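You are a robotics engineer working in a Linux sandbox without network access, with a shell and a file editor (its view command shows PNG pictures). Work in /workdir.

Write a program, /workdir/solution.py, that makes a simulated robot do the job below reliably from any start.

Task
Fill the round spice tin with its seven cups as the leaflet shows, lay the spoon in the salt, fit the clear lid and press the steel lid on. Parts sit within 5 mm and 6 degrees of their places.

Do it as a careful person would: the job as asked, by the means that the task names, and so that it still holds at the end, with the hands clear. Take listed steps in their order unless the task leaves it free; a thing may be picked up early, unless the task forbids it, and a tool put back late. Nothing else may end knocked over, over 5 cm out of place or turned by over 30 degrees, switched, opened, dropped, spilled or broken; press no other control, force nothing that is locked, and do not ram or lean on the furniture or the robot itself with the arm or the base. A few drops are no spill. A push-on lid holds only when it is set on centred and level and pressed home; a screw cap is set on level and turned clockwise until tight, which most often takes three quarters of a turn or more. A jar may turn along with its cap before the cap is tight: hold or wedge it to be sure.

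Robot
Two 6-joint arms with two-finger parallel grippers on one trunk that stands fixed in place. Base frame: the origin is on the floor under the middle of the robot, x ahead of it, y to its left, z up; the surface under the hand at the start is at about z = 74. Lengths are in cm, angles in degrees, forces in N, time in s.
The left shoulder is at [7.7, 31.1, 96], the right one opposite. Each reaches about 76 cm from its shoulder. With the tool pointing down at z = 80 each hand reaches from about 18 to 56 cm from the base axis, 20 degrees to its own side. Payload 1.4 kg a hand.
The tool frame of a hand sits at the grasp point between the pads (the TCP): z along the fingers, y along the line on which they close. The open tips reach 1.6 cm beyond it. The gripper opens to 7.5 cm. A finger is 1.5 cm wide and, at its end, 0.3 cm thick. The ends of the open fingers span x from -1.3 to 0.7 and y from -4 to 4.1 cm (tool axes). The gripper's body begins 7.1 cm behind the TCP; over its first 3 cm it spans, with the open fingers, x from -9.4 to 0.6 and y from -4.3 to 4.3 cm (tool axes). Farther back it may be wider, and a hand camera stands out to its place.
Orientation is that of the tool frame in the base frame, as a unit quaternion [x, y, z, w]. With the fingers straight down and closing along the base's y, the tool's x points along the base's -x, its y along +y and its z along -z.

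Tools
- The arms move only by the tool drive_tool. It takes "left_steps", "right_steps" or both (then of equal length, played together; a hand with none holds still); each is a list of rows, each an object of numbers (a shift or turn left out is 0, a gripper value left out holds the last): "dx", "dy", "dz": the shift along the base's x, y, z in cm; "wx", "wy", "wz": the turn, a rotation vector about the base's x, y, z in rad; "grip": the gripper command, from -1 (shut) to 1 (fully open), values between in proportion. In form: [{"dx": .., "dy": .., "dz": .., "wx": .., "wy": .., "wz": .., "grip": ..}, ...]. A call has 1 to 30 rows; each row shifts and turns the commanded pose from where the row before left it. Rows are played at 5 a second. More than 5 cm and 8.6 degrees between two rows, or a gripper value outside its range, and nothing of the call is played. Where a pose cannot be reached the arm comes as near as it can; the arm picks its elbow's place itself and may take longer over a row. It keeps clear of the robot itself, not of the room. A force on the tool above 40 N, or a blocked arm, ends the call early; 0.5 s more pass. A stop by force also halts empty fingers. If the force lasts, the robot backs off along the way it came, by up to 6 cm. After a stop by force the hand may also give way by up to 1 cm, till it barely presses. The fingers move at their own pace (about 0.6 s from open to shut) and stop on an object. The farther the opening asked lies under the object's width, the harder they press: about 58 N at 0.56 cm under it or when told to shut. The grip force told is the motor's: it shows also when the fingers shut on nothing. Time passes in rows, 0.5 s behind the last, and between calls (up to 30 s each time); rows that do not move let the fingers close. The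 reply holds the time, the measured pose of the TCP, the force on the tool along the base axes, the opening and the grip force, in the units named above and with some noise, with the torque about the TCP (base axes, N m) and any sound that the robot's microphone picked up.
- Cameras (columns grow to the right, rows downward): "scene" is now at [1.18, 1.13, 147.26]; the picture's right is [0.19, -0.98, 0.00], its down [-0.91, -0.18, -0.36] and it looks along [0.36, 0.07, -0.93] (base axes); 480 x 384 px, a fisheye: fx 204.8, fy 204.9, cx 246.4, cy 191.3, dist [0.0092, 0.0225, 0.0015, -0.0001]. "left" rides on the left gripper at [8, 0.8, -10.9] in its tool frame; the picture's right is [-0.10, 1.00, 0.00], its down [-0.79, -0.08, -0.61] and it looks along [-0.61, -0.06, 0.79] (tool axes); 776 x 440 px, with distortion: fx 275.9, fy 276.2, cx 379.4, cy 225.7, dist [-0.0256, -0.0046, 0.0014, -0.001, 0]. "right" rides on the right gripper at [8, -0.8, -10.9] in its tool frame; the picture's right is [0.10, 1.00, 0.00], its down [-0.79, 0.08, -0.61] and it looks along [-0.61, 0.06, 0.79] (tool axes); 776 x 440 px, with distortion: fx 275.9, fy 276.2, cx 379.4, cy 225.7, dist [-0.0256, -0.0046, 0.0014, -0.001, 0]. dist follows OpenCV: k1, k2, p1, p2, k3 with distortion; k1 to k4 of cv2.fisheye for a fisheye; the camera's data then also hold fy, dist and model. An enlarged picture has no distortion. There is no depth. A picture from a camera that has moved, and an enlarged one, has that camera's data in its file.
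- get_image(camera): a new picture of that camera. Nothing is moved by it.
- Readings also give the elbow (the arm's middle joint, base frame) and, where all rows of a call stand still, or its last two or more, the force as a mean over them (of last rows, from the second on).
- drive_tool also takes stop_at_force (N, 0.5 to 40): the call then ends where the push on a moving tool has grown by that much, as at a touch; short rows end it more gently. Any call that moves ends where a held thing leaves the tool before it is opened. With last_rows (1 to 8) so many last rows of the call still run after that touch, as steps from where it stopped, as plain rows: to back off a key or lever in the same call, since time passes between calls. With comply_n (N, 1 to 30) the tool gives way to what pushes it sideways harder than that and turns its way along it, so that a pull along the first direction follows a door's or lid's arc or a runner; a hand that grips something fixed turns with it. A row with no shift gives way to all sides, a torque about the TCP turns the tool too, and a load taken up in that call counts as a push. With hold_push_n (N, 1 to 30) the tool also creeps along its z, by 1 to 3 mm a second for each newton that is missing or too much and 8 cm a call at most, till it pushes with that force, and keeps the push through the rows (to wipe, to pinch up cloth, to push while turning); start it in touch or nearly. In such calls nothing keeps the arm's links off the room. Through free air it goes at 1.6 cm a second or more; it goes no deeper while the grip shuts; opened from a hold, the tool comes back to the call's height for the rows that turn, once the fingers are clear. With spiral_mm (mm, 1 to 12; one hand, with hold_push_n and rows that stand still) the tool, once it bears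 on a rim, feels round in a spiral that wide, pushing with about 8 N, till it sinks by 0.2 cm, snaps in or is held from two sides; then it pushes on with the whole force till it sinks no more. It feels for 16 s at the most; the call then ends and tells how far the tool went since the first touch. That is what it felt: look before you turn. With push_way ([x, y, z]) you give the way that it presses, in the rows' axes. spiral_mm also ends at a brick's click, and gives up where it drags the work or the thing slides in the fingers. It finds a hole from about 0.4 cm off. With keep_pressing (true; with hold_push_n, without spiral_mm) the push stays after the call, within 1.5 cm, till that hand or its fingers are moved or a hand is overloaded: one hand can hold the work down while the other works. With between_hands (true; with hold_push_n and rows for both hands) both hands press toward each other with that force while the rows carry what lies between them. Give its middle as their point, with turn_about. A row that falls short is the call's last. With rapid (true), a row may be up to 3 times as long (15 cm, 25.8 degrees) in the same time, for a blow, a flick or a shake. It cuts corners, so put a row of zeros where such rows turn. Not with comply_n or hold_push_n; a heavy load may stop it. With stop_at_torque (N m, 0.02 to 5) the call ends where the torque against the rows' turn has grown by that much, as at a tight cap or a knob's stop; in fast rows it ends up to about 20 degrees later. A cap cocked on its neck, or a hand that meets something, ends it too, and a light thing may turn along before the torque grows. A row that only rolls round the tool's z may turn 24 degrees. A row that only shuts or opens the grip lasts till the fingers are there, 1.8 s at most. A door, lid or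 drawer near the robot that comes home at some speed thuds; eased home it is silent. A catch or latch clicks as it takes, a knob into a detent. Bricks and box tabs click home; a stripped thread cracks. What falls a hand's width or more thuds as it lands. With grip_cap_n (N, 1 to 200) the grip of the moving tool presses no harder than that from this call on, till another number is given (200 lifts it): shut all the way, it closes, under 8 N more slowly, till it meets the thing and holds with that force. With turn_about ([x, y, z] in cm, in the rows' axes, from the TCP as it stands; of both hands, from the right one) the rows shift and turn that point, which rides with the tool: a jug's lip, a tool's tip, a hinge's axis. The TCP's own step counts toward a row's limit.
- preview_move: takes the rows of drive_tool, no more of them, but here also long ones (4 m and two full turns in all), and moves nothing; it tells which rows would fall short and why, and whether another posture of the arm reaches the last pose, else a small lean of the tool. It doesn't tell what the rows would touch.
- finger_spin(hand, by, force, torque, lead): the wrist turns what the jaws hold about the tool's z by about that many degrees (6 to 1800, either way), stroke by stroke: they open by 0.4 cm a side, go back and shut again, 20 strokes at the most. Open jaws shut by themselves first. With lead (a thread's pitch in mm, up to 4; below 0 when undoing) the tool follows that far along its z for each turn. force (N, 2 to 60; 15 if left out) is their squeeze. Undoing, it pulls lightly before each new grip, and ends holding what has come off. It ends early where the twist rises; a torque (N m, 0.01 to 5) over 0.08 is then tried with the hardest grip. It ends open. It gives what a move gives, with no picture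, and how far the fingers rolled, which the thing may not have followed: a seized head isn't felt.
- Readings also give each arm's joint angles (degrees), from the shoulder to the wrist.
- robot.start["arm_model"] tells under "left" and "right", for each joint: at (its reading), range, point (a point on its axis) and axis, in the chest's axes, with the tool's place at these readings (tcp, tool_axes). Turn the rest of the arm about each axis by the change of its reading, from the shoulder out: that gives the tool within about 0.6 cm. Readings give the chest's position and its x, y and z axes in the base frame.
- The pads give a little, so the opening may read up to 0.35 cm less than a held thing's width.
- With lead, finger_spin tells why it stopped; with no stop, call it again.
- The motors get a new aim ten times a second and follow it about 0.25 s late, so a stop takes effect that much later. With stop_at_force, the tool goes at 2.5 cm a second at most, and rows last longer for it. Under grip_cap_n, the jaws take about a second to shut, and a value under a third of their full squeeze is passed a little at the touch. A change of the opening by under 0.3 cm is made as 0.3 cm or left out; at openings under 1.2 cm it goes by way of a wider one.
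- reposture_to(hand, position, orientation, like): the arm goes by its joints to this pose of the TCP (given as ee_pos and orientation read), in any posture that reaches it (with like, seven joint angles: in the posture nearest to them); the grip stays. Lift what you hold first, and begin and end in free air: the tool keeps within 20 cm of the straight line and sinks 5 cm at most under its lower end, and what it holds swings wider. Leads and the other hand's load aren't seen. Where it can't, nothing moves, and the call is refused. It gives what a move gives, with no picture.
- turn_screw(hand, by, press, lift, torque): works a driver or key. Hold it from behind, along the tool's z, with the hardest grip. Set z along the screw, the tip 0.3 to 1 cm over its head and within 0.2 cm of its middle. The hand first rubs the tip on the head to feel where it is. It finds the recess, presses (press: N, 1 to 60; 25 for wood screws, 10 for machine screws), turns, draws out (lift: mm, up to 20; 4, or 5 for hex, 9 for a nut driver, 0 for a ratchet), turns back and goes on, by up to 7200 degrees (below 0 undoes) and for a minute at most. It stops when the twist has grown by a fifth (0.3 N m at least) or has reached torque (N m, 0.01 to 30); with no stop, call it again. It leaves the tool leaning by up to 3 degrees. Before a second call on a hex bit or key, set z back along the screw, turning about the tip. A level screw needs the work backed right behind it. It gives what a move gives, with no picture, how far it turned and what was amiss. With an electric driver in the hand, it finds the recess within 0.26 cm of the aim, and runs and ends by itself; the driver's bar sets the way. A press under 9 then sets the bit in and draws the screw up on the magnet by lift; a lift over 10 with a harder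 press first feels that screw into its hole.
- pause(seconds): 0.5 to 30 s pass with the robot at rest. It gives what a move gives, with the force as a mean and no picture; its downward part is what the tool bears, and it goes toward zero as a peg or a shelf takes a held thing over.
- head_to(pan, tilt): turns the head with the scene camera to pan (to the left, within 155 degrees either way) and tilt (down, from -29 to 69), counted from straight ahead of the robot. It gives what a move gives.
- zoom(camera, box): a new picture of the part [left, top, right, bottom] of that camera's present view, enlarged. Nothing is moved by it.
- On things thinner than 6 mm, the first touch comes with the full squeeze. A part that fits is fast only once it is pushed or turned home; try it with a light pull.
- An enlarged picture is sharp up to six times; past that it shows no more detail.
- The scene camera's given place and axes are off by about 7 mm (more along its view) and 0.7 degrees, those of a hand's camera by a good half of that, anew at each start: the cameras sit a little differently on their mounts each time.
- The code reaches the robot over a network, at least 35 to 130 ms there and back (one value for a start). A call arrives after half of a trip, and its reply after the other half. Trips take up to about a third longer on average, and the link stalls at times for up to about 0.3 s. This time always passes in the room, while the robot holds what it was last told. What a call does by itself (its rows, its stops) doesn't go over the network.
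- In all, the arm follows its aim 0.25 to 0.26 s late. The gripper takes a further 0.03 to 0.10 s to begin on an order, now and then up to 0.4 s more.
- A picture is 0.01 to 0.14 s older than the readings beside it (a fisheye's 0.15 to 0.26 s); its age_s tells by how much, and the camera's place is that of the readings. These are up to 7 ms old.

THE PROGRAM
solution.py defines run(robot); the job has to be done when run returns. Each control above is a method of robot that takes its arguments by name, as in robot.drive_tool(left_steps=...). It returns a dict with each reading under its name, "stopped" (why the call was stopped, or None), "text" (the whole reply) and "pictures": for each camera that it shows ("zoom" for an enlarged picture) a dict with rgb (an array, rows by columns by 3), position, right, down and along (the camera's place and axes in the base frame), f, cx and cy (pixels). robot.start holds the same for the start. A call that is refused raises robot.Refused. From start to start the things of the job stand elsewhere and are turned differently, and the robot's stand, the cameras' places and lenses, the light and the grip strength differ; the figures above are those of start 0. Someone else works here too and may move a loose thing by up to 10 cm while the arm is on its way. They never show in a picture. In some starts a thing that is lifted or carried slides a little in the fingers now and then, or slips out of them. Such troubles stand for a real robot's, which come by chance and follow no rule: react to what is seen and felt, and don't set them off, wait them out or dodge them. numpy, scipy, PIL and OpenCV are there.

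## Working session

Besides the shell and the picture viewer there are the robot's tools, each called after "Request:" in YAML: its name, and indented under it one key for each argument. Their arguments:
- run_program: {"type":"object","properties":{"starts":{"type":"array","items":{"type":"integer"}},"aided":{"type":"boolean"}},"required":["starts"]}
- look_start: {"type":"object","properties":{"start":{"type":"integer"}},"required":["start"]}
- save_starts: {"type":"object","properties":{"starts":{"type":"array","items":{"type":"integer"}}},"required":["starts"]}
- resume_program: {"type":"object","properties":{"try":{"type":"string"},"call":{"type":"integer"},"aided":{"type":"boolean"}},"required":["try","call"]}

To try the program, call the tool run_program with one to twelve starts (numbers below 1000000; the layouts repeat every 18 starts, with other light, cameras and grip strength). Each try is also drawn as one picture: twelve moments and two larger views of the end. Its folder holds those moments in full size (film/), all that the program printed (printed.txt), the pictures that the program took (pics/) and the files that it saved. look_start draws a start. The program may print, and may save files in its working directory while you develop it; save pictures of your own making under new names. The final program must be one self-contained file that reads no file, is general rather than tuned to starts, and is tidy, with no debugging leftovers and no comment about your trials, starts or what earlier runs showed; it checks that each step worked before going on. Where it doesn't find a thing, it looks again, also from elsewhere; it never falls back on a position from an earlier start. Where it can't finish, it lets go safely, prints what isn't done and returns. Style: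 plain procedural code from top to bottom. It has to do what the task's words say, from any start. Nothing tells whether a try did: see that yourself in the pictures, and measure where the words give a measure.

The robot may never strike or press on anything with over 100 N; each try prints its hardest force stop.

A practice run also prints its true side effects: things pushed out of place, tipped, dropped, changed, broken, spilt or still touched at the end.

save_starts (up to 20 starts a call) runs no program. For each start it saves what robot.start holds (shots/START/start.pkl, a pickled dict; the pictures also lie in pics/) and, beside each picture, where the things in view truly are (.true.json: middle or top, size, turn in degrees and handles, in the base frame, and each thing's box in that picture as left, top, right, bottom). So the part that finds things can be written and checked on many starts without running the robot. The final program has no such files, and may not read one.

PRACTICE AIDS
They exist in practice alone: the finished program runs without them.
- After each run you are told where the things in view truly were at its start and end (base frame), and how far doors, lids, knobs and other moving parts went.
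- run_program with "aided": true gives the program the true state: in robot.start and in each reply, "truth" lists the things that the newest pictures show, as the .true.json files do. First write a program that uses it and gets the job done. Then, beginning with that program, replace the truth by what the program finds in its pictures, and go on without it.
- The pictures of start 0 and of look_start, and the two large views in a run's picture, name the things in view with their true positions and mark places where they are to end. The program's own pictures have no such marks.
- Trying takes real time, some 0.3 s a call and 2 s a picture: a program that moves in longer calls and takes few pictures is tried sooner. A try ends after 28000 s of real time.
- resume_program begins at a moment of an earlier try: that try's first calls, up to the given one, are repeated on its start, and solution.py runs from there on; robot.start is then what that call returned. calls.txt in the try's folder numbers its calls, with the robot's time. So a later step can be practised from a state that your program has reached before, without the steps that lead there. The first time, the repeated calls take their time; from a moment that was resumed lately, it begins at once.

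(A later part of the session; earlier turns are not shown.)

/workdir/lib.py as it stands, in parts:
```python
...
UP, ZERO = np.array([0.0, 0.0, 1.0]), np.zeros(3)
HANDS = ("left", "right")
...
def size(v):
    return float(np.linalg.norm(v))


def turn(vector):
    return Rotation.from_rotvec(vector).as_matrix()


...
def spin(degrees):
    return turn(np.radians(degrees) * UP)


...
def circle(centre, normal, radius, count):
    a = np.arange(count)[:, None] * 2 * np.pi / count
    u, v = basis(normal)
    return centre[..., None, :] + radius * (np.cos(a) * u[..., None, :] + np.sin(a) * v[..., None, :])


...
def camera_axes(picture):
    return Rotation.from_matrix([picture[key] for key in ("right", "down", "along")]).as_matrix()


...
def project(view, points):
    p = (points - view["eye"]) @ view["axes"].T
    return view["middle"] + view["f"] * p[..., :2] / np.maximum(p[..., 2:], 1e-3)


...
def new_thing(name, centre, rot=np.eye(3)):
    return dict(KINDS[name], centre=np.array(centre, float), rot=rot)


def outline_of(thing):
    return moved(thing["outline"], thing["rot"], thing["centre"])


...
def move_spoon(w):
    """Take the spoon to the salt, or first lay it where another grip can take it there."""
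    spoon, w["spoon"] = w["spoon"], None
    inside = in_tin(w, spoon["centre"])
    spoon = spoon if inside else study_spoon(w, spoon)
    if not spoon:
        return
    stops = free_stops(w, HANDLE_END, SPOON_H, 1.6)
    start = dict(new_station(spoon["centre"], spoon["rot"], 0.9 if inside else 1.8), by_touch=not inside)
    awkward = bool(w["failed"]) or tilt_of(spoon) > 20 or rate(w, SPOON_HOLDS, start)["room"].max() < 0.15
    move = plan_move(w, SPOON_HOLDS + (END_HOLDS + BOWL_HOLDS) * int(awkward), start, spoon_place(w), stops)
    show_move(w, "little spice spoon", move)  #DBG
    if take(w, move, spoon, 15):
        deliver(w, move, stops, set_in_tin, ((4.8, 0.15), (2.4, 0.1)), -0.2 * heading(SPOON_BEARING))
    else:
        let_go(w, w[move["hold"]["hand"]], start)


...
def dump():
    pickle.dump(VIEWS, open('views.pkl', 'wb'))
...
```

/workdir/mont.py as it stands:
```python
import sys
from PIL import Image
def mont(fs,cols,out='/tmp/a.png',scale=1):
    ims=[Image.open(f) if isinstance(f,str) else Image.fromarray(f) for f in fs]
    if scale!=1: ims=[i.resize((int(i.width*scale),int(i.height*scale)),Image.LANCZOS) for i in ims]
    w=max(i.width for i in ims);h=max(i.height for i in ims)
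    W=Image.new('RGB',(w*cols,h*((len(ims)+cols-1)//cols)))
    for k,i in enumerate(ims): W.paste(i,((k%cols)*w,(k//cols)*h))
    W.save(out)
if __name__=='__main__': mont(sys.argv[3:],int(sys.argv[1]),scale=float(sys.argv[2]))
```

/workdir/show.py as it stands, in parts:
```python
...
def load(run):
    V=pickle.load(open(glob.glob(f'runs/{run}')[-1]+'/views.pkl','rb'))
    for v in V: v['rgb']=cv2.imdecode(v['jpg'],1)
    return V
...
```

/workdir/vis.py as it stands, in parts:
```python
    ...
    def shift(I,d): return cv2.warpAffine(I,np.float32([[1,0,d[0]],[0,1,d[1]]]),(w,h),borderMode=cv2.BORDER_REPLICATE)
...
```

View /tmp/a.png

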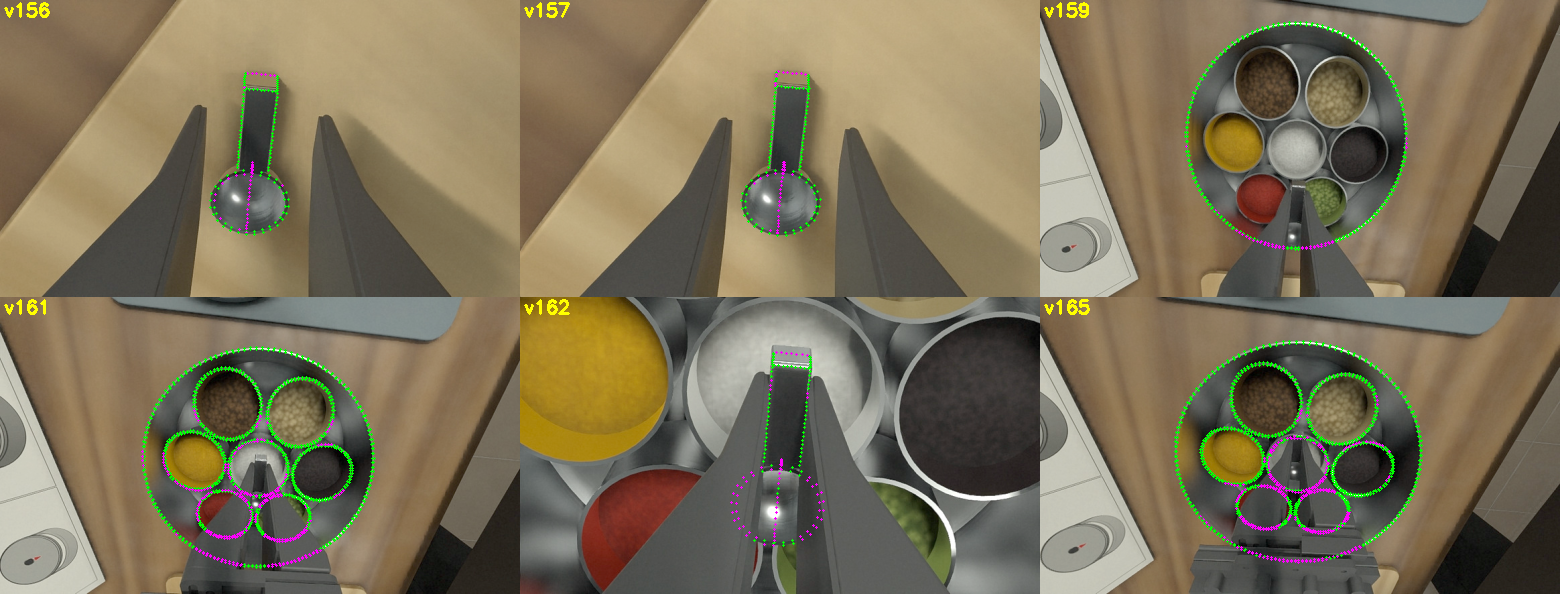

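```bash
cd /workdir && python3 - <<'EOF'
import re,glob,numpy as np
for f in sorted(glob.glob('runs/02[5-8]*/log.txt')):
    name='';first=True
    for l in open(f):
        if '====' in l: name=l.split('====')[1].split('[')[0]; first=True
        if ' held [' in l:
            n=[float(x) for x in re.findall(r'-?\d+\.\d*',l.split('held')[1])]
            if not first and 'spoon' not in name and (np.linalg.norm(n[:3])>0.15 or np.linalg.norm(n[3:6])>2.5): print(f[5:16],name[:34],n)
            first=False
EOF
for f in runs/02[5-8]*/log.txt; do awk -v f=$f '/====/{s=($0~/spoon/); if(s){print substr(f,6,11),$0}} s&&/held \[|FELT/{print} s&&/stage (2.40)/{print;getline;print}' $f; done | sed -E 's/ +/ /g; s/ tin \[[^]]*\]$//; s/little spice spoon//; s/room.*->.*\] -?[0-9]+//; s/^ ?[0-9.]+ //' | cut -c1-110
```

```text
025_start29  salt cup left pitch 20 yaw 0 w 5. [-0.0, 0.01, 0.23, -0.0, -2.17, 0.0, 0.92, 5.18]
025_start29  salt cup right pitch 40 yaw 0 w 5 [-0.44, 0.1, -0.11, -4.32, 10.42, 0.0, 0.35, 5.57]
025_start29  salt cup right pitch 40 yaw 0 w 5 [-0.66, -0.01, -0.33, 0.09, 9.4, 0.0, 1.0, 5.57]
025_start29  salt cup right pitch 40 yaw 0 w 5 [-0.63, -0.07, -0.28, -0.71, -10.68, 0.0, 0.31, 5.57]
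025_start29  salt cup right pitch 40 yaw 0 w 5 [-0.1, -0.04, 0.17, -0.02, 0.09, 0.0, 1.0, 5.57]
025_start29  salt cup right pitch 40 yaw 0 w 5 [-0.19, 0.07, 0.49, -0.25, 0.63, -0.0, 0.83, 5.57]
025_start29  salt cup right pitch 40 yaw 0 w 5 [-0.63, -0.12, 0.01, 3.21, -9.62, -0.0, 0.38, 5.38]
025_start29  salt cup right pitch 40 yaw 0 w 5 [-0.92, -0.03, 0.29, 0.29, 9.82, 0.0, 0.87, 5.24]
025_start29  salt cup right pitch 40 yaw 0 w 5 [-0.06, -0.01, -0.04, -4.61, -0.7, -0.0, 0.39, 5.24]
025_start29  salt cup right pitch 40 yaw 0 w 5 [-0.13, 0.01, 0.35, 0.24, 0.48, -0.0, 0.59, 5.24]
025_start29  salt cup right pitch 40 yaw 0 w 5 [-0.01, 0.04, -0.03, 3.06, 1.48, -0.0, 0.31, 5.24]
025_start37  mustard cup right pitch 15 yaw 0  [-0.1, 0.05, 0.21, 1.7, -0.38, -0.0, 0.94, 5.34]
025_start38  cumin cup left pitch 40 yaw 0 w 5 [0.17, -0.0, 0.23, 0.01, 0.54, -0.0, 0.91, 5.16]
025_start40  salt cup right pitch 50 yaw 0 w 5 [-0.27, 0.06, 0.18, -1.21, 2.16, 0.0, 0.67, 5.26]
025_start40  salt cup right pitch 50 yaw 0 w 5 [0.23, -0.1, -0.29, 0.0, -0.12, -0.0, 0.73, 5.26]
025_start40  salt cup right pitch 50 yaw 0 w 5 [0.18, -0.02, -0.24, -0.03, 0.15, -0.0, 0.78, 5.26]
025_start41  fennel cup right pitch 10 yaw 0 w [0.24, 0.04, -0.27, -2.51, 0.53, 0.0, 0.96, 5.38]
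025_start41  fennel cup right pitch 20 yaw 0 w [0.5, 0.25, -0.55, -5.19, 1.12, -0.0, 0.98, 5.43]
028_start42  cumin cup left pitch 55 yaw 0 w 5 [-0.9, -0.01, 1.16, 0.07, 0.32, -0.0, 0.56, 5.24]
028_start56  mustard cup left pitch 25 yaw 0 w [0.02, -0.0, -0.04, 0.51, -3.36, 0.0, 0.94, 5.32]
028_start56  mustard cup left pitch 25 yaw 0 w [0.01, -0.01, -0.06, 0.82, -3.68, -0.0, 0.96, 5.32]
028_start56  clear inner lid right pitch 30 ya [-0.05, 0.0, 0.02, 0.55, -4.86, -0.0, 0.7, 2.06]
025_start26 950.9 v155 ====  left pitch 30 yaw 0 w 0.8 [1.91 0. 0. ]  TIN
v160 held [-0.03 -0.03 -0.24] [-2.32 3.91 -0. ] cover 0.47 0.76
v162 held [-0.02 -0.01 0.03] [-0.19 -0.09 0. ] cover 0.48 0.76
v164 held [-0.02 -0. 0.04] [ 0.56 -0.18 -0. ] cover 0.49 0.76
v166 held [ 0.01 0. -0.03] [-0.38 0.16 0. ] cover 0.49 0.76
v167 stage 2.40 0.10 est [42.98 -9.49 79.74]
v167 truth [43.07 -8.37 80.25] 4 -92.00
025_start27 1029.3 v158 ====  right pitch 25 yaw 90 w 4.4 [0.3 1.15 1.1 ]  STOP
v163 held [ 0.11 0.03 -0.11] [1.39 0.98 0. ] cover 0.59 4.37
025_start27 1149.1 v165 ====  left pitch 40 yaw 0 w 0.8 [ 1.69 0. -0.31]  TIN
v169 held [-0.01 0.02 0.09] [ 0.36 0.21 -0. ] cover 0.48 0.73
v171 held [-0.06 -0.01 0.1 ] [-1.63 -0.08 0. ] cover 0.48 0.73
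v173 held [-0.05 -0. 0.06] [-0.49 -0. 0. ] cover 0.48 0.73
v175 held [ 0. -0. -0.01] [0.07 0.09 0. ] cover 0.51 0.73
v175 stage 2.40 0.18 est [49.75 -5.36 79.36]
v175 truth [49.81 -4.98 79.45] 1 -90.00
v176 stage 2.40 0.12 est [49.88 -5.31 79.56]
v176 truth [49.81 -5.08 79.65] 1 -90.00
025_start28 908.1 v176 ====  right pitch -20 yaw -180 w 0.8 [-2.07 0. 0.35]  TIN
025_start28 971.6 v180 ====  left pitch -20 yaw -180 w 0.8 [-2.07 0. 0.35]  STOP
025_start28 1062.7 v184 ====  right pitch 45 yaw 0 w 0.8 [ 1.56 0. -0.46]  STOP
025_start28 1136.9 v187 ====  left pitch -30 yaw -90 w 4.4 [ 0.3 -1.15 1.1 ]  TIN
025_start28 1208.0 v190 ====  right pitch -5 yaw -180 w 0.8 [-2.19 0. 0.91]  TIN
025_start28 1252.1 v193 ====  left pitch -5 yaw -180 w 0.8 [-2.19 0. 0.91]  STOP
025_start28 1320.7 v196 ====  right pitch 30 yaw 0 w 0.8 [1.91 0. 0. ]  STOP
025_start40 958.6 v170 ====  right pitch -5 yaw -180 w 0.8 [-2.19 0. 0.91]  TIN
v176 held [ 0.11 -0.02 -0.14] [ 0.28 -0.73 0. ] cover 0.44 0.70
v178 held [-0. -0.02 0.03] [-1.21 2.53 0. ] cover 0.49 0.70
v180 held [-0.04 0.01 0.03] [ 1.24 0.49 -0. ] cover 0.49 0.70
v182 held [-0.13 0.02 0.24] [ 0.33 -0.35 0. ] cover 0.50 0.70
v183 stage 2.40 0.15 est [43.04 -5.51 79.78]
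v183 truth [43.07 -5.75 80.25] 5 -90.00
v184 stage 2.40 0.09 est [43.24 -5.5 79.85]
v184 truth [43.27 -5.75 80.35] 5 -90.00
025_start41 1198.6 v206 ====  left pitch 20 yaw 0 w 0.8 [2.07 0. 0.35]  STOP
v210 held [ 0.17 -0.01 -0.18] [ 0.9 0.86 -0. ] cover 0.43 0.67
025_start41 1291.9 v212 ====  right pitch 0 yaw -180 w 0.8 [-2.2 0. 1.1]  TIN
025_start41 1385.2 v218 ====  right pitch 15 yaw -180 w 0.8 [-2.13 0. 1.67]  TIN
025_start41 1471.7 v225 ====  right pitch 30 yaw -180 w 0.8 [-1.91 0. 2.2 ]  STOP
025_start41 1554.4 v229 ====  right pitch 45 yaw -180 w 0.8 [-1.56 0. 2.66]  STOP
v237 held [-0.18 -0.05 0.05] [-4.52 1.9 -0. ] cover 0.48 0.70
025_start41 1672.9 v239 ====  right pitch 5 yaw -180 w 0.8 [-2.19 0. 1.29]  TIN
v244 held [ 0.22 -0.05 -0.19] [-3.08 -2.44 -0. ] cover 0.49 0.76
v246 held [-0.07 0.04 0.09] [0.99 1.24 0. ] cover 0.45 0.76
v248 held [-0.03 0.01 0.03] [ 1.51 0.3 -0. ] cover 0.46 0.76
v250 held [-0.31 0.08 0.4 ] [ 0.88 3.87 -0. ] cover 0.48 0.76
v252 held [ 0. -0.02 -0. ] [-1. 0.03 0. ] cover 0.50 0.76
v253 stage 2.40 0.17 est [ 50.92 -11.49 79.73]
v253 truth [ 50.91 -11.78 80.05] 4 -90.00
v254 stage 2.40 0.13 est [ 50.96 -11.76 79.81]
v254 truth [ 51.01 -12.08 80.15] 4 -90.00
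028_start42 1095.0 v176 ====  right pitch -30 yaw 90 w 4.4 [0.3 1.15 1.1 ]  STOP
v180 FELT -0.22 [ 0.14 -0.9 1. ] [-1.7, -1.0, 4.6]
v181 held [ 0.01 0.08 -0.4 ] [ -8.48 -12.49 -0. ] cover 0.32 4.37
v182 held [-0.16 0.03 -0.28] [ 5.3 3.72 -0. ] cover 0.60 4.37
028_start42 1225.6 v184 ====  right pitch 0 yaw -180 w 0.8 [-2.2 0. 1.1]  TIN
v187 FELT 0.18 [-0.64 0.05 1. ] [-2.7, -0.5, 5.8]
v188 held [-0.31 0.02 0.12] [ 1. 0.23 -0. ] cover 0.54 0.78
v190 held [-0.31 0.01 0.42] [-1.23 5.13 0. ] cover 0.55 0.78
v192 held [-0.02 0. 0.12] [-1.16 -1.73 0. ] cover 0.57 0.78
v194 held [ 0.1 -0. -0.22] [-0.33 0.72 -0. ] cover 0.57 0.78
v195 stage 2.40 0.19 est [ 51.94 -23.58 79.78]
v195 truth [ 52.04 -23.86 80.15] 6 -90.00
v196 stage 2.40 0.09 est [ 51.96 -23.39 79.79]
v196 truth [ 52.04 -23.66 80.15] 6 -90.00
028_start42 1319.1 v201 ====  right pitch 10 yaw -180 w 0.8 [-2.17 0. 1.48]  TIN
028_start42 1377.0 v207 ====  right pitch -5 yaw -180 w 0.8 [-2.19 0. 0.91]  TIN
v213 held [-0.01 -0.02 -0.22] [-6.29 8.78 0. ] cover 0.50 0.78
v215 held [ 0.09 0.04 -0.15] [ 4.27 -3.76 0. ] cover 0.47 0.74
v217 held [-0.02 -0. 0.04] [ 0.24 -0.13 0. ] cover 0.51 0.74
v218 stage 2.40 0.13 est [ 51.87 -23.72 79.48]
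v218 truth [ 51.89 -23.68 79.35] 4 -90.00
028_start46 980.4 v163 ====  left pitch -30 yaw -180 w 0.8 [-1.91 0. 0. ]  STOP
v168 FELT -0.02 [-0.17 0.21 1. ] [-0.4, 0.0, 4.8]
028_start46 1075.4 v170 ====  right pitch -25 yaw -180 w 0.8 [-1.99 0. 0.17]  STOP
v173 FELT -0.13 [-0.27 0.19 1. ] [0.3, -0.6, 4.9]
028_start46 1188.1 v175 ====  right pitch 35 yaw 0 w 0.8 [ 1.8 0. -0.16]  STOP
028_start46 1269.2 v178 ====  left pitch -15 yaw -180 w 0.8 [-2.13 0. 0.53]  STOP
028_start46 1338.8 v182 ====  right pitch -10 yaw -180 w 0.8 [-2.17 0. 0.72]  TIN
028_start46 1428.8 v186 ====  right pitch 20 yaw 0 w 0.8 [2.07 0. 0.35]  STOP
028_start46 1506.3 v189 ====  left pitch 0 yaw -180 w 0.8 [-2.2 0. 1.1]  STOP
028_start46 1556.3 v192 ====  right pitch 5 yaw 0 w 0.8 [2.19 0. 0.91]  TIN
028_start46 1632.8 v195 ====  right pitch 5 yaw -180 w 0.8 [-2.19 0. 1.29]  TIN
028_start46 1698.8 v198 ====  right pitch -10 yaw 0 w 0.8 [2.17 0. 1.48]  TIN
028_start48 879.2 v141 ====  right pitch -15 yaw -180 w 0.8 [-2.13 0. 0.53]  TIN
v144 FELT -0.20 [-0.44 0.07 1. ] [-0.7, -0.6, 5.9]
028_start48 1004.5 v146 ====  right pitch -15 yaw -90 w 4.4 [-0.1 -1.15 1.1 ]  STOP
v149 FELT -0.35 [-0.14 -0.26 1. ] [-0.5, -0.8, 4.4]
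v150 held [ 0.26 -0.05 -0.25] [-4.34 0.21 0. ] cover 0.56 4.38
028_start48 1120.0 v153 ====  right pitch -5 yaw -180 w 0.8 [-2.19 0. 0.91]  TIN
v157 FELT -0.18 [-0.44 -0.39 1. ] [-0.2, -0.8, 4.1]
v158 held [-0.1 -0.01 -0.29] [-0.76 5.57 -0. ] cover 0.45 0.75
v160 held [-0.33 0.05 0.38] [-0.4 4.02 0. ] cover 0.48 0.75
v162 held [-0.14 0. 0.1 ] [-0.04 -1.65 -0. ] cover 0.52 0.75
v163 stage 2.40 0.09 est [ 37.71 -23.95 79.71]
v163 truth [ 37.81 -24.36 80.55] 7 -90.00
028_start48 1234.2 v168 ====  right pitch 5 yaw -180 w 0.8 [-2.19 0. 1.29]  TIN
028_start48 1296.4 v174 ====  right pitch 25 yaw 0 w 0.8 [1.99 0. 0.17]  TIN
v180 held [ 0.06 -0.03 0.18] [ 3.46 5.54 -0. ] cover 0.58 0.68
v182 held [-0. 0. 0.01] [ 0.05 -0.03 0. ] cover 0.55 0.68
v184 held [-0. 0. 0.] [-0.08 -0.09 -0. ] cover 0.55 0.68
v186 held [ 0.02 -0. -0.04] [-0.04 0.1 -0. ] cover 0.55 0.68
v187 stage 2.40 0.13 est [ 37.03 -23.93 79.7 ]
v187 truth [ 36.99 -24.08 79.55] 0 -90.00
028_start56 1247.3 v215 ====  left pitch 35 yaw 90 w 4.4 [-0.1 1.15 1.1 ]  STOP
v219 FELT -0.17 [0.18 0.15 1. ] [-2.9, 2.0, 5.1]
v220 held [ 0. 0.05 -0.26] [ 1.62 -0.26 0. ] cover 0.60 4.36
028_start56 1363.8 v222 ====  left pitch 45 yaw 0 w 0.8 [ 1.56 0. -0.46]  TIN
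v227 FELT -0.03 [-0.33 1.45 1. ] [-5.9, -0.1, 5.6]
v228 held [-0.19 0.01 0.06] [-0.97 0.19 0. ] cover 0.46 0.70
v230 held [ 0.12 0.02 -0.19] [ 0.08 0.28 -0. ] cover 0.46 0.70
v232 held [ 0.03 0.01 -0.05] [ 0.11 -0.01 -0. ] cover 0.45 0.70
v232 stage 2.40 0.26 est [53.39 -0.96 79.35]
v232 truth [53.35 -0.58 79.35] 1 -89.00
v232 stage 2.40 0.04 est [53.52 -0.79 79.67]
v232 truth [53.45 -0.48 79.75] 1 -89.00
```

```bash
cd /workdir && cat src/05_dbg.txt; cat show.py; cat t36.py | head -40
```

```text
import pickle, time, traceback
np.set_printoptions(precision=2, suppress=True, linewidth=220)
VIEWS = []
LOG = []
WW = {}
def keep(view):
    view["marks"] = []
    d = {k: x for k, x in view.items() if k not in ('tones', 'rgb', 'edges')}
    d['jpg'] = cv2.imencode('.jpg', view['rgb'], [cv2.IMWRITE_JPEG_QUALITY, 93, cv2.IMWRITE_JPEG_SAMPLING_FACTOR, cv2.IMWRITE_JPEG_SAMPLING_FACTOR_444])[1]
    VIEWS.append(d)
def dbg(*a):
    t = WW['w']['reply']['time'] if WW and 'reply' in WW['w'] else 0
    LOG.append('%6.1f v%-3d ' % (t, len(VIEWS)) + ' '.join(('%.2f' % x if isinstance(x, float) else str(x)) for x in a))
    with open('log.txt', 'a') as f: f.write(LOG[-1] + '\n')
def dump():
    pickle.dump(VIEWS, open('views.pkl', 'wb'))
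MODEL = {'left': {'at': [-33.03, 5.07, 0.0, 101.58, 72.81, 90.42, -33.05], 'range': [[-148.0, 173.0], [-88.0, 118.0], [0.0, 0.0], [2.0, 175.0], [-88.0, 88.0], [2.0, 178.0], [-118.0, 118.0]], 'point': [[6.0, 30.0, -4.09], [7.68, 31.09, 0.0], [7.68, 31.09, 0.0], [9.63, 32.36, 26.3], [30.75, 46.09, 25.02], [34.12, 48.28, 17.66], [30.83, 46.17, 14.09]], 'axis': [[0.0, 0.0, -1.0], [-0.545, 0.8384, 0.0], [0.0, 0.0, 0.0], [-0.545, 0.8384, 0.0], [-0.545, 0.8384, 0.0], [0.8384, 0.545, 0.0094], [-0.0039, -0.0112, 0.9999]], 'slides': [False, False, False, False, False, False, False], 'tcp': [26.48, 46.32, 0.98], 'tool_axes': [[-1.0, 0.0003, -0.0039], [0.0003, 0.9999, 0.0112], [0.0039, 0.0112, -0.9999]]}, 'right': {'at': [31.77, 17.0, 0.0, 87.02, 75.86, 89.55, 31.88], 'range': [[-148.0, 173.0], [-88.0, 118.0], [0.0, 0.0], [2.0, 175.0], [-88.0, 88.0], [2.0, 178.0], [-118.0, 118.0]], 'point': [[6.0, -30.0, -4.09], [7.7, -28.94, 0.0], [7.7, -28.94, 0.0], [14.26, -24.88, 25.25], [35.71, -11.6, 25.13], [39.08, -9.52, 17.74], [35.71, -11.57, 14.2]], 'axis': [[0.0, 0.0, 1.0], [-0.5265, 0.8502, 0.0], [0.0, 0.0, 0.0], [-0.5265, 0.8502, 0.0], [-0.5265, 0.8502, 0.0], [-0.8502, -0.5265, -0.002], [-0.0025, 0.0078, -1.0]], 'slides': [False, False, False, False, False, False, False], 'tcp': [31.28, -11.46, 1.11], 'tool_axes': [[-1.0, 0.0019, 0.0025], [0.002, 1.0, 0.0078], [-0.0025, 0.0078, -1.0]]}}
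class Patched:
    def __init__(self, robot):
        self.r = robot
        pics = {}
        for c in ("scene", "left", "right"):
            reply = robot.get_image(camera=c); pics[c] = reply["pictures"][c]
        self.start = dict(robot.start, **robot.pause(seconds=0.5))
        self.start.update(arm_model=MODEL, pictures=pics)
    def __getattr__(self, k): return getattr(self.r, k)
def run(robot):
    try:
        if "arm_model" not in robot.start or len(robot.start.get("pictures", {})) < 3: robot = Patched(robot)
        real_run(robot)
    except BaseException:
        dbg(traceback.format_exc()); print(traceback.format_exc()[-900:])
    import resource
    dbg('END', 'mem', resource.getrusage(resource.RUSAGE_SELF).ru_maxrss // 1024, 'cpu', time.process_time())
    dump()
import sys,pickle,cv2,numpy as np,glob
from mont import mont
def load(run):
    V=pickle.load(open(glob.glob(f'runs/{run}')[-1]+'/views.pkl','rb'))
    for v in V: v['rgb']=cv2.imdecode(v['jpg'],1)
    return V
def draw(v,label='',marks=True,W=640,H=480):
    im=(255*(v['rgb']/255.)**0.7).astype(np.uint8); k=min(W/im.shape[1],H/im.shape[0])
    im=cv2.resize(im,None,fx=k,fy=k,interpolation=cv2.INTER_AREA if k<1 else cv2.INTER_CUBIC)
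    if marks:
      for px,good in v.get('marks',[]):
        for p,g in zip(px+v['middle'],good):
            if np.abs(p).max()<5000: cv2.circle(im,tuple(np.round((p+.5)*k-.5).astype(int)),1,(0,255,0) if g else (255,0,255),-1)
    cv2.putText(im,label,(4,16),0,0.6,(255,255,0),2)
    return im
if __name__=='__main__':
    V=load(sys.argv[1]); cols=int(sys.argv[2]); W=1560//cols
    ids=[]
    for a in sys.argv[3:]:
        if a=='n': continue
        ids+=list(range(int(a.split('-')[0]),int(a.split('-')[-1])+1))
    mont([draw(V[i-1],f'v{i}','n' not in sys.argv,W,int(W*.7)) for i in ids if i<=len(V)],cols)
import re,glob,sys,numpy as np,collections
C=collections.defaultdict(list); odd=[]
for f in sorted(sum([glob.glob(f'runs/{p}*/log.txt') for p in sys.argv[1:]],[])):
    k=None
    for l in open(f):
        t=re.sub(r"^\s*[\d.]+ v\d+\s+","",l).strip()
        if t.startswith('===='): k='cup' if ' cup' in t else t.split()[1]
        elif t.startswith('held'):
            c=float(t.split('cover')[1].split()[0]); C[k].append(c)
            v=[np.array(x.split(),float) for x in re.findall(r'\[([^]]*)\]',t)]
            if (k=='cup' and c<0.65) or np.abs(v[0]).max()>0.45 or np.abs(v[1]).max()>7: odd.append(f[5:16]+' '+k+' '+re.sub(' +',' ',l.strip()))
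for k,v in C.items(): print(k,len(v),np.percentile(v,[0,5,25,50,90]).round(2))
print('\n'.join(odd))
```

```bash
cd /workdir && cat > t41.py <<'EOF'
from lib import *
import re,glob,pickle
from show import load,draw
from mont import mont
def nums(s): return np.array([float(x) for x in re.findall(r'-?\d+\.?\d*(?:e-?\d+)?',s)])
AX={h:None for h in HANDS}
st=pickle.load(open(sorted(glob.glob('shots/*/start.pkl'))[0],'rb'))
for h in HANDS:
    rot=Rotation.from_quat(st[h+'_orientation']).as_matrix(); p=st['pictures'][h]
    AX[h]=((p['position']-np.array(st[h+'_ee_pos']))@rot, camera_axes(p)@rot)
D=[]
for f in sorted(glob.glob('runs/02[5-9]*/log.txt')+glob.glob('runs/03*/log.txt')):
    V=None; shift={}; sp=False; L=open(f).read().split('\n')
    for i,l in enumerate(L):
        m=re.match(r'\s*[\d.]+ v(\d+)\s+(.*)',l)
        if not m: continue
        v,t=int(m[1]),m[2]
        if t.startswith('fingers'): shift[t.split()[1]]=nums(t)[:3]
        if t.startswith('===='):
            sp='spoon' in t
            if sp:
                hand='left' if 'left' in t else 'right'; n=nums(t); pitch,yaw,wd=n[:3]; planned=n[3:6]; tot=np.zeros(3); R=np.eye(3); views=[]
        if sp and t.startswith('held'):
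            n=nums(t); tot=tot+n[:3]; R=R@turn(np.radians(n[3:6])); views.append(v); gap=n[7]
        if sp and t.startswith('stage 4.80') and views and views[-1]==v and 'truth' in L[i+1]:
            V=V or load(f.split('/')[1]); view=V[v-1]; est=nums(t)[2:5]; tr=nums(L[i+1].split('truth')[1])
            eye,axes=AX[hand][0]+shift[hand],AX[hand][1]
            rot=view['axes'].T@axes; pos=view['eye']-rot@eye
            D.append(dict(run=f[5:16],v=v,hand=hand,pitch=pitch,yaw=yaw,width=wd,planned=planned,taken=(est-pos)@rot-tot,R=R,est=est,true=tr[:3],tilt=tr[3],tyaw=tr[4],pos=pos,rot=rot,eye=eye,axes=axes,gap=gap,views=[V[k-1] for k in views]))
            d=D[-1]; print(d['run'],v,hand,pitch,yaw,'planned',planned,'taken',d['taken'],'est',(est-pos)@rot,'true',(d['true']-pos)@rot,d['tilt'],'| est-true',est-d['true'],'taken-true',pos+rot@d['taken']-d['true'])
pickle.dump(D,open('/tmp/heldspoon.pkl','wb'))
EOF
python3 t41.py
```

```text
025_start26 164 left 30.0 0.0 planned [1.91 0.   0.  ] taken [ 2.2  -0.02  0.38] est [ 2.13 -0.06  0.21] true [ 2.75  0.05 -0.82] 3.0 | est-true [-0.11 -1.09 -0.51] taken-true [-0.06 -1.13 -0.69]
025_start26 166 left 30.0 0.0 planned [1.91 0.   0.  ] taken [ 2.21 -0.01  0.38] est [ 2.15 -0.05  0.18] true [ 2.85  0.13 -0.81] 4.0 | est-true [-0.16 -1.13 -0.44] taken-true [-0.11 -1.19 -0.64]
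025_start27 173 left 40.0 0.0 planned [ 1.69  0.   -0.31] taken [ 1.81 -0.03 -0.25] est [ 1.69 -0.02  0.  ] true [ 1.89 -0.02 -0.24] 1.0 | est-true [ 0.01 -0.31 -0.05] taken-true [-0.01 -0.06  0.06]
025_start27 175 left 40.0 0.0 planned [ 1.69  0.   -0.31] taken [ 1.81 -0.03 -0.24] est [ 1.69 -0.02  0.  ] true [ 1.86 -0.03 -0.18] 1.0 | est-true [ 0.01 -0.25 -0.03] taken-true [-0.   -0.    0.08]
025_start40 180 right -5.0 -180.0 planned [-2.19  0.    0.91] taken [-2.35  0.05  0.92] est [-2.28  0.02  0.84] true [-2.14 -0.04  0.61] 5.0 | est-true [-0.05  0.12 -0.25] taken-true [-0.07  0.18 -0.34]
025_start40 182 right -5.0 -180.0 planned [-2.19  0.    0.91] taken [-2.35  0.05  0.93] est [-2.41  0.04  1.09] true [-2.14  0.09  0.67] 5.0 | est-true [ 0.05  0.21 -0.45] taken-true [ 0.04  0.17 -0.28]
025_start41 248 right 5.0 -180.0 planned [-2.19  0.    1.29] taken [-1.98 -0.07  1.06] est [-1.86 -0.07  0.99] true [-1.89 -0.12  1.07] 2.0 | est-true [-0.05 -0.04  0.07] taken-true [-0.04  0.09  0.02]
025_start41 250 right 5.0 -180.0 planned [-2.19  0.    1.29] taken [-1.97 -0.07  1.06] est [-2.16  0.01  1.39] true [-1.86 -0.07  1.14] 1.0 | est-true [-0.08  0.33 -0.21] taken-true [-0.01  0.1   0.1 ]
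025_start41 252 right 5.0 -180.0 planned [-2.19  0.    1.29] taken [-1.97 -0.07  1.06] est [-2.16 -0.01  1.39] true [-1.87 -0.04  1.06] 4.0 | est-true [-0.03  0.31 -0.31] taken-true [0.03 0.1  0.01]
028_start42 192 right 0.0 -180.0 planned [-2.2  0.   1.1] taken [-2.2   0.04  1.19] est [-2.84  0.07  1.85] true [-2.44 -0.02  1.24] 7.0 | est-true [-0.08  0.35 -0.64] taken-true [-0.06 -0.23  0.07]
028_start42 194 right 0.0 -180.0 planned [-2.2  0.   1.1] taken [-2.2   0.03  1.19] est [-2.74  0.06  1.63] true [-2.47  0.01  1.27] 6.0 | est-true [-0.05  0.25 -0.38] taken-true [-0.03 -0.26  0.09]
028_start42 217 right -5.0 -180.0 planned [-2.19  0.    0.91] taken [-2.05  0.02  0.9 ] est [-1.99  0.04  0.57] true [-2.11 -0.05  0.71] 2.0 | est-true [-0.1  -0.09  0.15] taken-true [-0.06 -0.08 -0.18]
028_start48 162 right -5.0 -180.0 planned [-2.19  0.    0.91] taken [-2.01  0.08  1.17] est [-2.58  0.12  1.36] true [-1.94 -0.    0.64] 9.0 | est-true [-0.11  0.45 -0.86] taken-true [-0.08 -0.06 -0.54]
028_start48 184 right 25.0 0.0 planned [1.99 0.   0.17] taken [2.05 0.08 0.16] est [2.11 0.05 0.35] true [2.04 0.02 0.52] 1.0 | est-true [0.03 0.15 0.11] taken-true [0.07 0.2  0.3 ]
028_start48 186 right 25.0 0.0 planned [1.99 0.   0.17] taken [2.05 0.08 0.15] est [2.13 0.05 0.3 ] true [2.03 0.03 0.51] 1.0 | est-true [0.03 0.19 0.12] taken-true [0.07 0.2  0.29]
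028_start56 232 left 45.0 0.0 planned [ 1.56  0.   -0.46] taken [ 1.83  0.01 -0.21] est [ 1.79  0.05 -0.39] true [ 1.95 -0.04 -0.65] 0.0 | est-true [ 0.09 -0.29 -0.06] taken-true [ 0.06 -0.39 -0.21]
```

```bash
cd /workdir && awk '/^1158.0 v157 stage/{f=1} f{print; if(++n>24) exit}' runs/028_start48/log.txt | sed -E 's/ +/ /g' | cut -c1-150; grep -E "fingers right" runs/028_start48/log.txt; for r in 028_start42 028_start56; do grep -A12 FELT runs/$r/log.txt | sed -E 's/ +/ /g' | cut -c1-110 | tail -13; done
```

```text
1158.0 v157 stage 1.60 0.04 est [40.07 -3.48 77.19]
1158.0 v157 truth [40.06 -3.47 75.65] 0 -146.00 tin [37.9, -24.8, 77.4]
1162.1 v157 FELT -0.18 [-0.44 -0.39 1. ] [-0.2, -0.8, 4.1]
1163.2 v157 creep [0.04 0.05 0.3 ] [-6.9 -4.7 2.8]
1164.2 v157 creep [0.05 0.03 0.57] [2.8 1.4 0.6]
1165.2 v157 creep [0.1 0.15 0.45] [ 2.4 0.7 -1.3]
1166.2 v157 go 1 [-0.05 -0.02 0.07] 0.06
1167.3 v157 creep [-0.08 -0.09 -0.25] [-1.7 -1.5 0.9]
1169.9 v157 gap 0 0.75 12.20 [0.6, -0.7, 0.4]
1169.9 v157 truth [40.16 -3.47 75.75] 0 -146.00 tin [37.9, -24.8, 77.4]
1171.2 v157 creep [ 0.02 0.03 -0.14] [-0.1 0. -1.1]
1172.2 v157 creep [-0.07 -0.11 -0.22] [ 0.1 -0.2 -0.6]
1173.2 v157 creep [-0.18 0.03 -0.18] [ 2.2 1.4 -1.1]
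1174.4 v157 creep [ 0.03 0.08 -0.27] [ 1.7 1.3 -1.2]
1175.7 v157 creep [ 0.09 -0.13 -0.27] [-0.6 -0.8 -0.9]
1176.7 v157 creep [-0.07 0.06 -0.03] [-0.4 -1.3 -1.1]
1176.7 v157 truth [40.26 -3.37 80.25] 0 -146.00 tin [37.9, -24.8, 77.4]
1176.7 v158 held [-0.1 -0.01 -0.29] [-0.76 5.57 -0. ] cover 0.45 0.75
1180.4 v159 fix [0.06 0. 0.42] [-2.93 0.45 0. ] cover 0.86
1180.4 v160 held [-0.33 0.05 0.38] [-0.4 4.02 0. ] cover 0.48 0.75
1180.4 v160 room now 0.23 short 0.15 -90.00
1183.3 v160 go 2 [ 0.04 0.16 -0.07] 0.17
1184.5 v160 creep [-0.04 0.12 0.01] [ 1.1 -0.5 1.3]
1185.7 v160 creep [ 0.03 -0. 0.06] [ 0.5 -0.2 0.9]
1187.0 v160 creep [0.05 0.05 0.09] [0.3 0.6 0.9]
  41.3 v2   fingers right [0.57 0.19 0.05] [0.48]
 115.6 v16  fingers right [0.57 0.19 0.04] [0.48]
 195.5 v32  fingers right [0.57 0.19 0.03] [0.48]
 233.5 v36  fingers right [0.57 0.19 0.04] [0.47]
1247.0 v187 FELT 0.18 [-0.64 0.05 1. ] [-2.7, -0.5, 5.8]
1247.9 v187 creep [ 0.04 -0.05 0.32] [0.4 0.6 0.6]
1248.9 v187 creep [0.05 0.01 0.11] [ 1.2 0.7 -0.6]
1249.8 v187 creep [-0.06 -0.03 0.08] [ 0.1 -1.5 -0.7]
1250.8 v187 go 1 [-0.04 -0.06 -0.07] 0.08
1251.7 v187 creep [ 0.1 0.03 -0.05] [-0.2 1. 1.3]
1254.3 v187 gap 0 0.78 13.30 [0.1, 0.8, 1.1]
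1254.3 v187 truth [ 37.08 -24.65 74.95] 1 173.00 tin [51.7, -24.2, 77.4]
1255.2 v187 creep [-0.04 0. -0.1 ] [ 0. 0.8 -0.5]
1256.2 v187 creep [-0.04 0.01 -0.13] [ 0.7 0.3 -1.1]
1257.2 v187 creep [-0.21 -0.05 -0.19] [ 1.8 1. -0.9]
1258.3 v187 creep [ 0. 0. -0.12] [-0.6 0.1 -1.5]
1259.5 v187 creep [-0.01 -0.04 -0.05] [ 0.4 0.1 -0.1]
1387.0 v227 FELT -0.03 [-0.33 1.45 1. ] [-5.9, -0.1, 5.6]
1388.0 v227 creep [-0.01 0.06 0.27] [-2.2 -0.2 2.3]
1389.0 v227 creep [ 0.29 -0.1 0.62] [-6.2 -0.6 1.4]
1390.2 v227 creep [ 0.61 -0.06 0.88] [ 3.2 0.9 -0.6]
1393.3 v227 go 3 [-0.04 -0.05 0.06] 0.07
1394.3 v227 creep [-0.18 -0.02 -0.32] [0.7 1.6 0.3]
1397.2 v227 gap 0 0.70 37.30 [1.9, 0.7, 0.7]
1397.2 v227 truth [55.36 16.68 75.75] 1 -74.00 tin [53.5, -2.0, 77.4]
1398.4 v227 creep [-0.06 0.07 -0.04] [-0.4 0.8 -1.1]
1399.4 v227 creep [-0.09 -0.05 -0.13] [-3. 0.1 0. ]
1400.4 v227 creep [-0.1 0.08 -0.21] [ 6.5 0. -1.1]
1401.6 v227 creep [ 0.07 -0.03 0.03] [-0.8 0. -2.3]
1402.8 v227 creep [ 0.01 0.11 -0.19] [-0.3 -0.3 -1.4]
```

```bash
cd /workdir && cat > t42.py <<'EOF'
from lib import *
import pickle,sys
from mont import mont
D=pickle.load(open('/tmp/heldspoon.pkl','rb'))
ims=[]
for k in map(int,sys.argv[1:]):
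    d=D[k]; v=d['views'][-1]; th=new_thing('spoon',d['true'],spin(d['tyaw']))
    px=project(v,outline_of(th)[:,0]); c=px.mean(0); h=max(np.ptp(px,axis=0).max()*0.75,60)
    s=500/(2*h); M=np.array([[s,0,250-s*c[0]],[0,s,250-s*c[1]]])
    im=cv2.warpAffine((255*(v['rgb']/255.)**0.6).astype(np.uint8),M,(500,500),flags=cv2.INTER_CUBIC)
    e=np.concatenate([p+v['middle'] for p,g in v['marks'][-1:]])
    for p in e: cv2.circle(im,tuple(np.round(M@np.r_[p,1]).astype(int)),1,(0,255,0),-1)
    for p in px: cv2.circle(im,tuple(np.round(M@np.r_[p,1]).astype(int)),1,(255,0,0),-1)
    cv2.putText(im,d['run']+' p%d'%d['pitch'],(4,16),0,0.6,(255,255,0),2); ims.append(im)
mont(ims,3)
EOF
python3 t42.py 1 3 15 14 10 12
```

```text
(no output)
```

View /tmp/a.png

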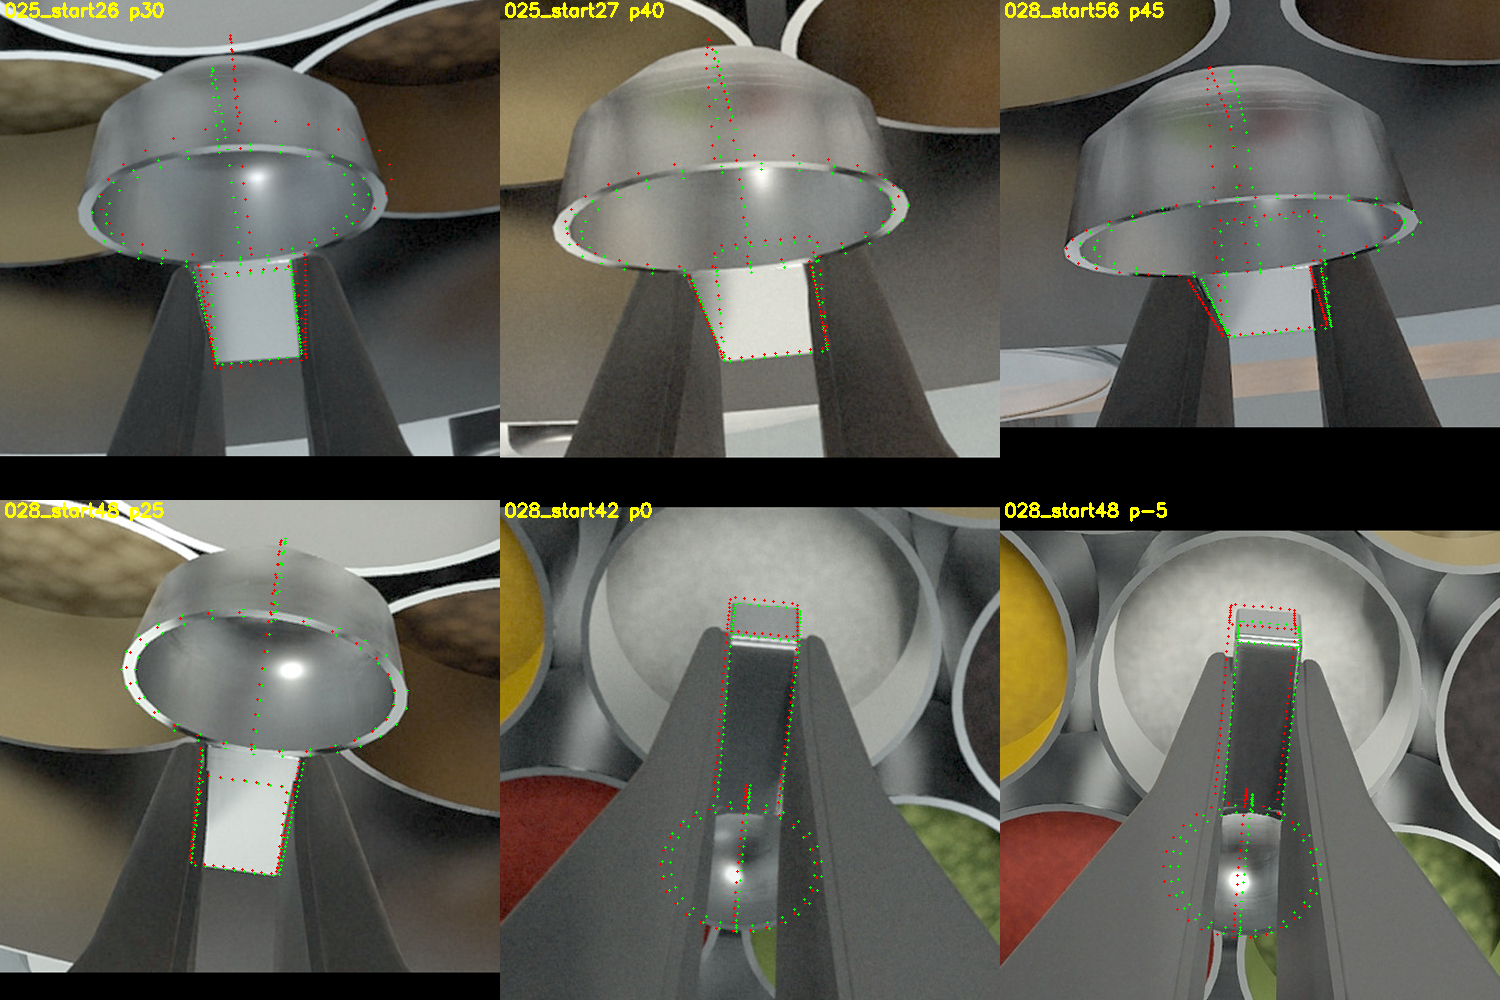

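```bash
cd /workdir && python3 - <<'EOF'
import json,glob,collections
C=collections.Counter()
for f in glob.glob('shots/*/pics/*scene*.true.json')+glob.glob('shots/*/*scene*.true.json'):
    T=json.load(open(f)); T=T if isinstance(T,list) else T.get('things',T)
    for t in T:
        if 'spoon' in t['name'] and t.get('tilt',0)==0: C[str(t['size'])]+=1
print(C)
EOF
cat > t43.py <<'EOF'
from lib import *
import pickle,sys
from mont import mont
D=pickle.load(open('/tmp/heldspoon.pkl','rb'))
ims=[]
for k in map(int,sys.argv[1:]):
    d=D[k]; v=d['views'][-1]; th=new_thing('spoon',d['true'],spin(d['tyaw']))
    px=project(v,outline_of(th)[:,0]); c=px.mean(0); h=max(np.ptp(px,axis=0).max()*0.68,60)
    s=760/(2*h); M=np.array([[s,0,380-s*c[0]],[0,s,380-s*c[1]]])
    im=cv2.warpAffine((255*(v['rgb']/255.)**0.6).astype(np.uint8),M,(760,760),flags=cv2.INTER_CUBIC)
    for r,z,col in ((1.05,0,(255,0,0)),(0.95,0,(255,0,0)),(0.93,-.62,(0,0,255)),(0.6,-.9,(0,0,255))):
      for p in project(v,circle(d['true']+z*UP,UP,r,60)): cv2.circle(im,tuple(np.round(M@np.r_[p,1]).astype(int)),1,col,-1)
    print(d['run'],v['f'],v['rgb'].shape,size(d['true']-v['eye']),s)
    cv2.putText(im,d['run']+' p%d'%d['pitch'],(4,16),0,0.6,(255,255,0),2); ims.append(im)
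mont(ims,2)
EOF
python3 t43.py 1 3 15 14
```

```text
Counter({'[4.4, 2.1, 0.9]': 11})
025_start26 1384.1 (443, 776, 3) 11.637968883399287 2.033985001639957
025_start27 1562.7 (443, 776, 3) 12.299155301018098 2.1881528399271404
028_start56 1714.8 (443, 776, 3) 12.140720427607913 1.9699080923007621
028_start48 1309.3 (443, 776, 3) 13.259921326132265 2.2674395870853736
```

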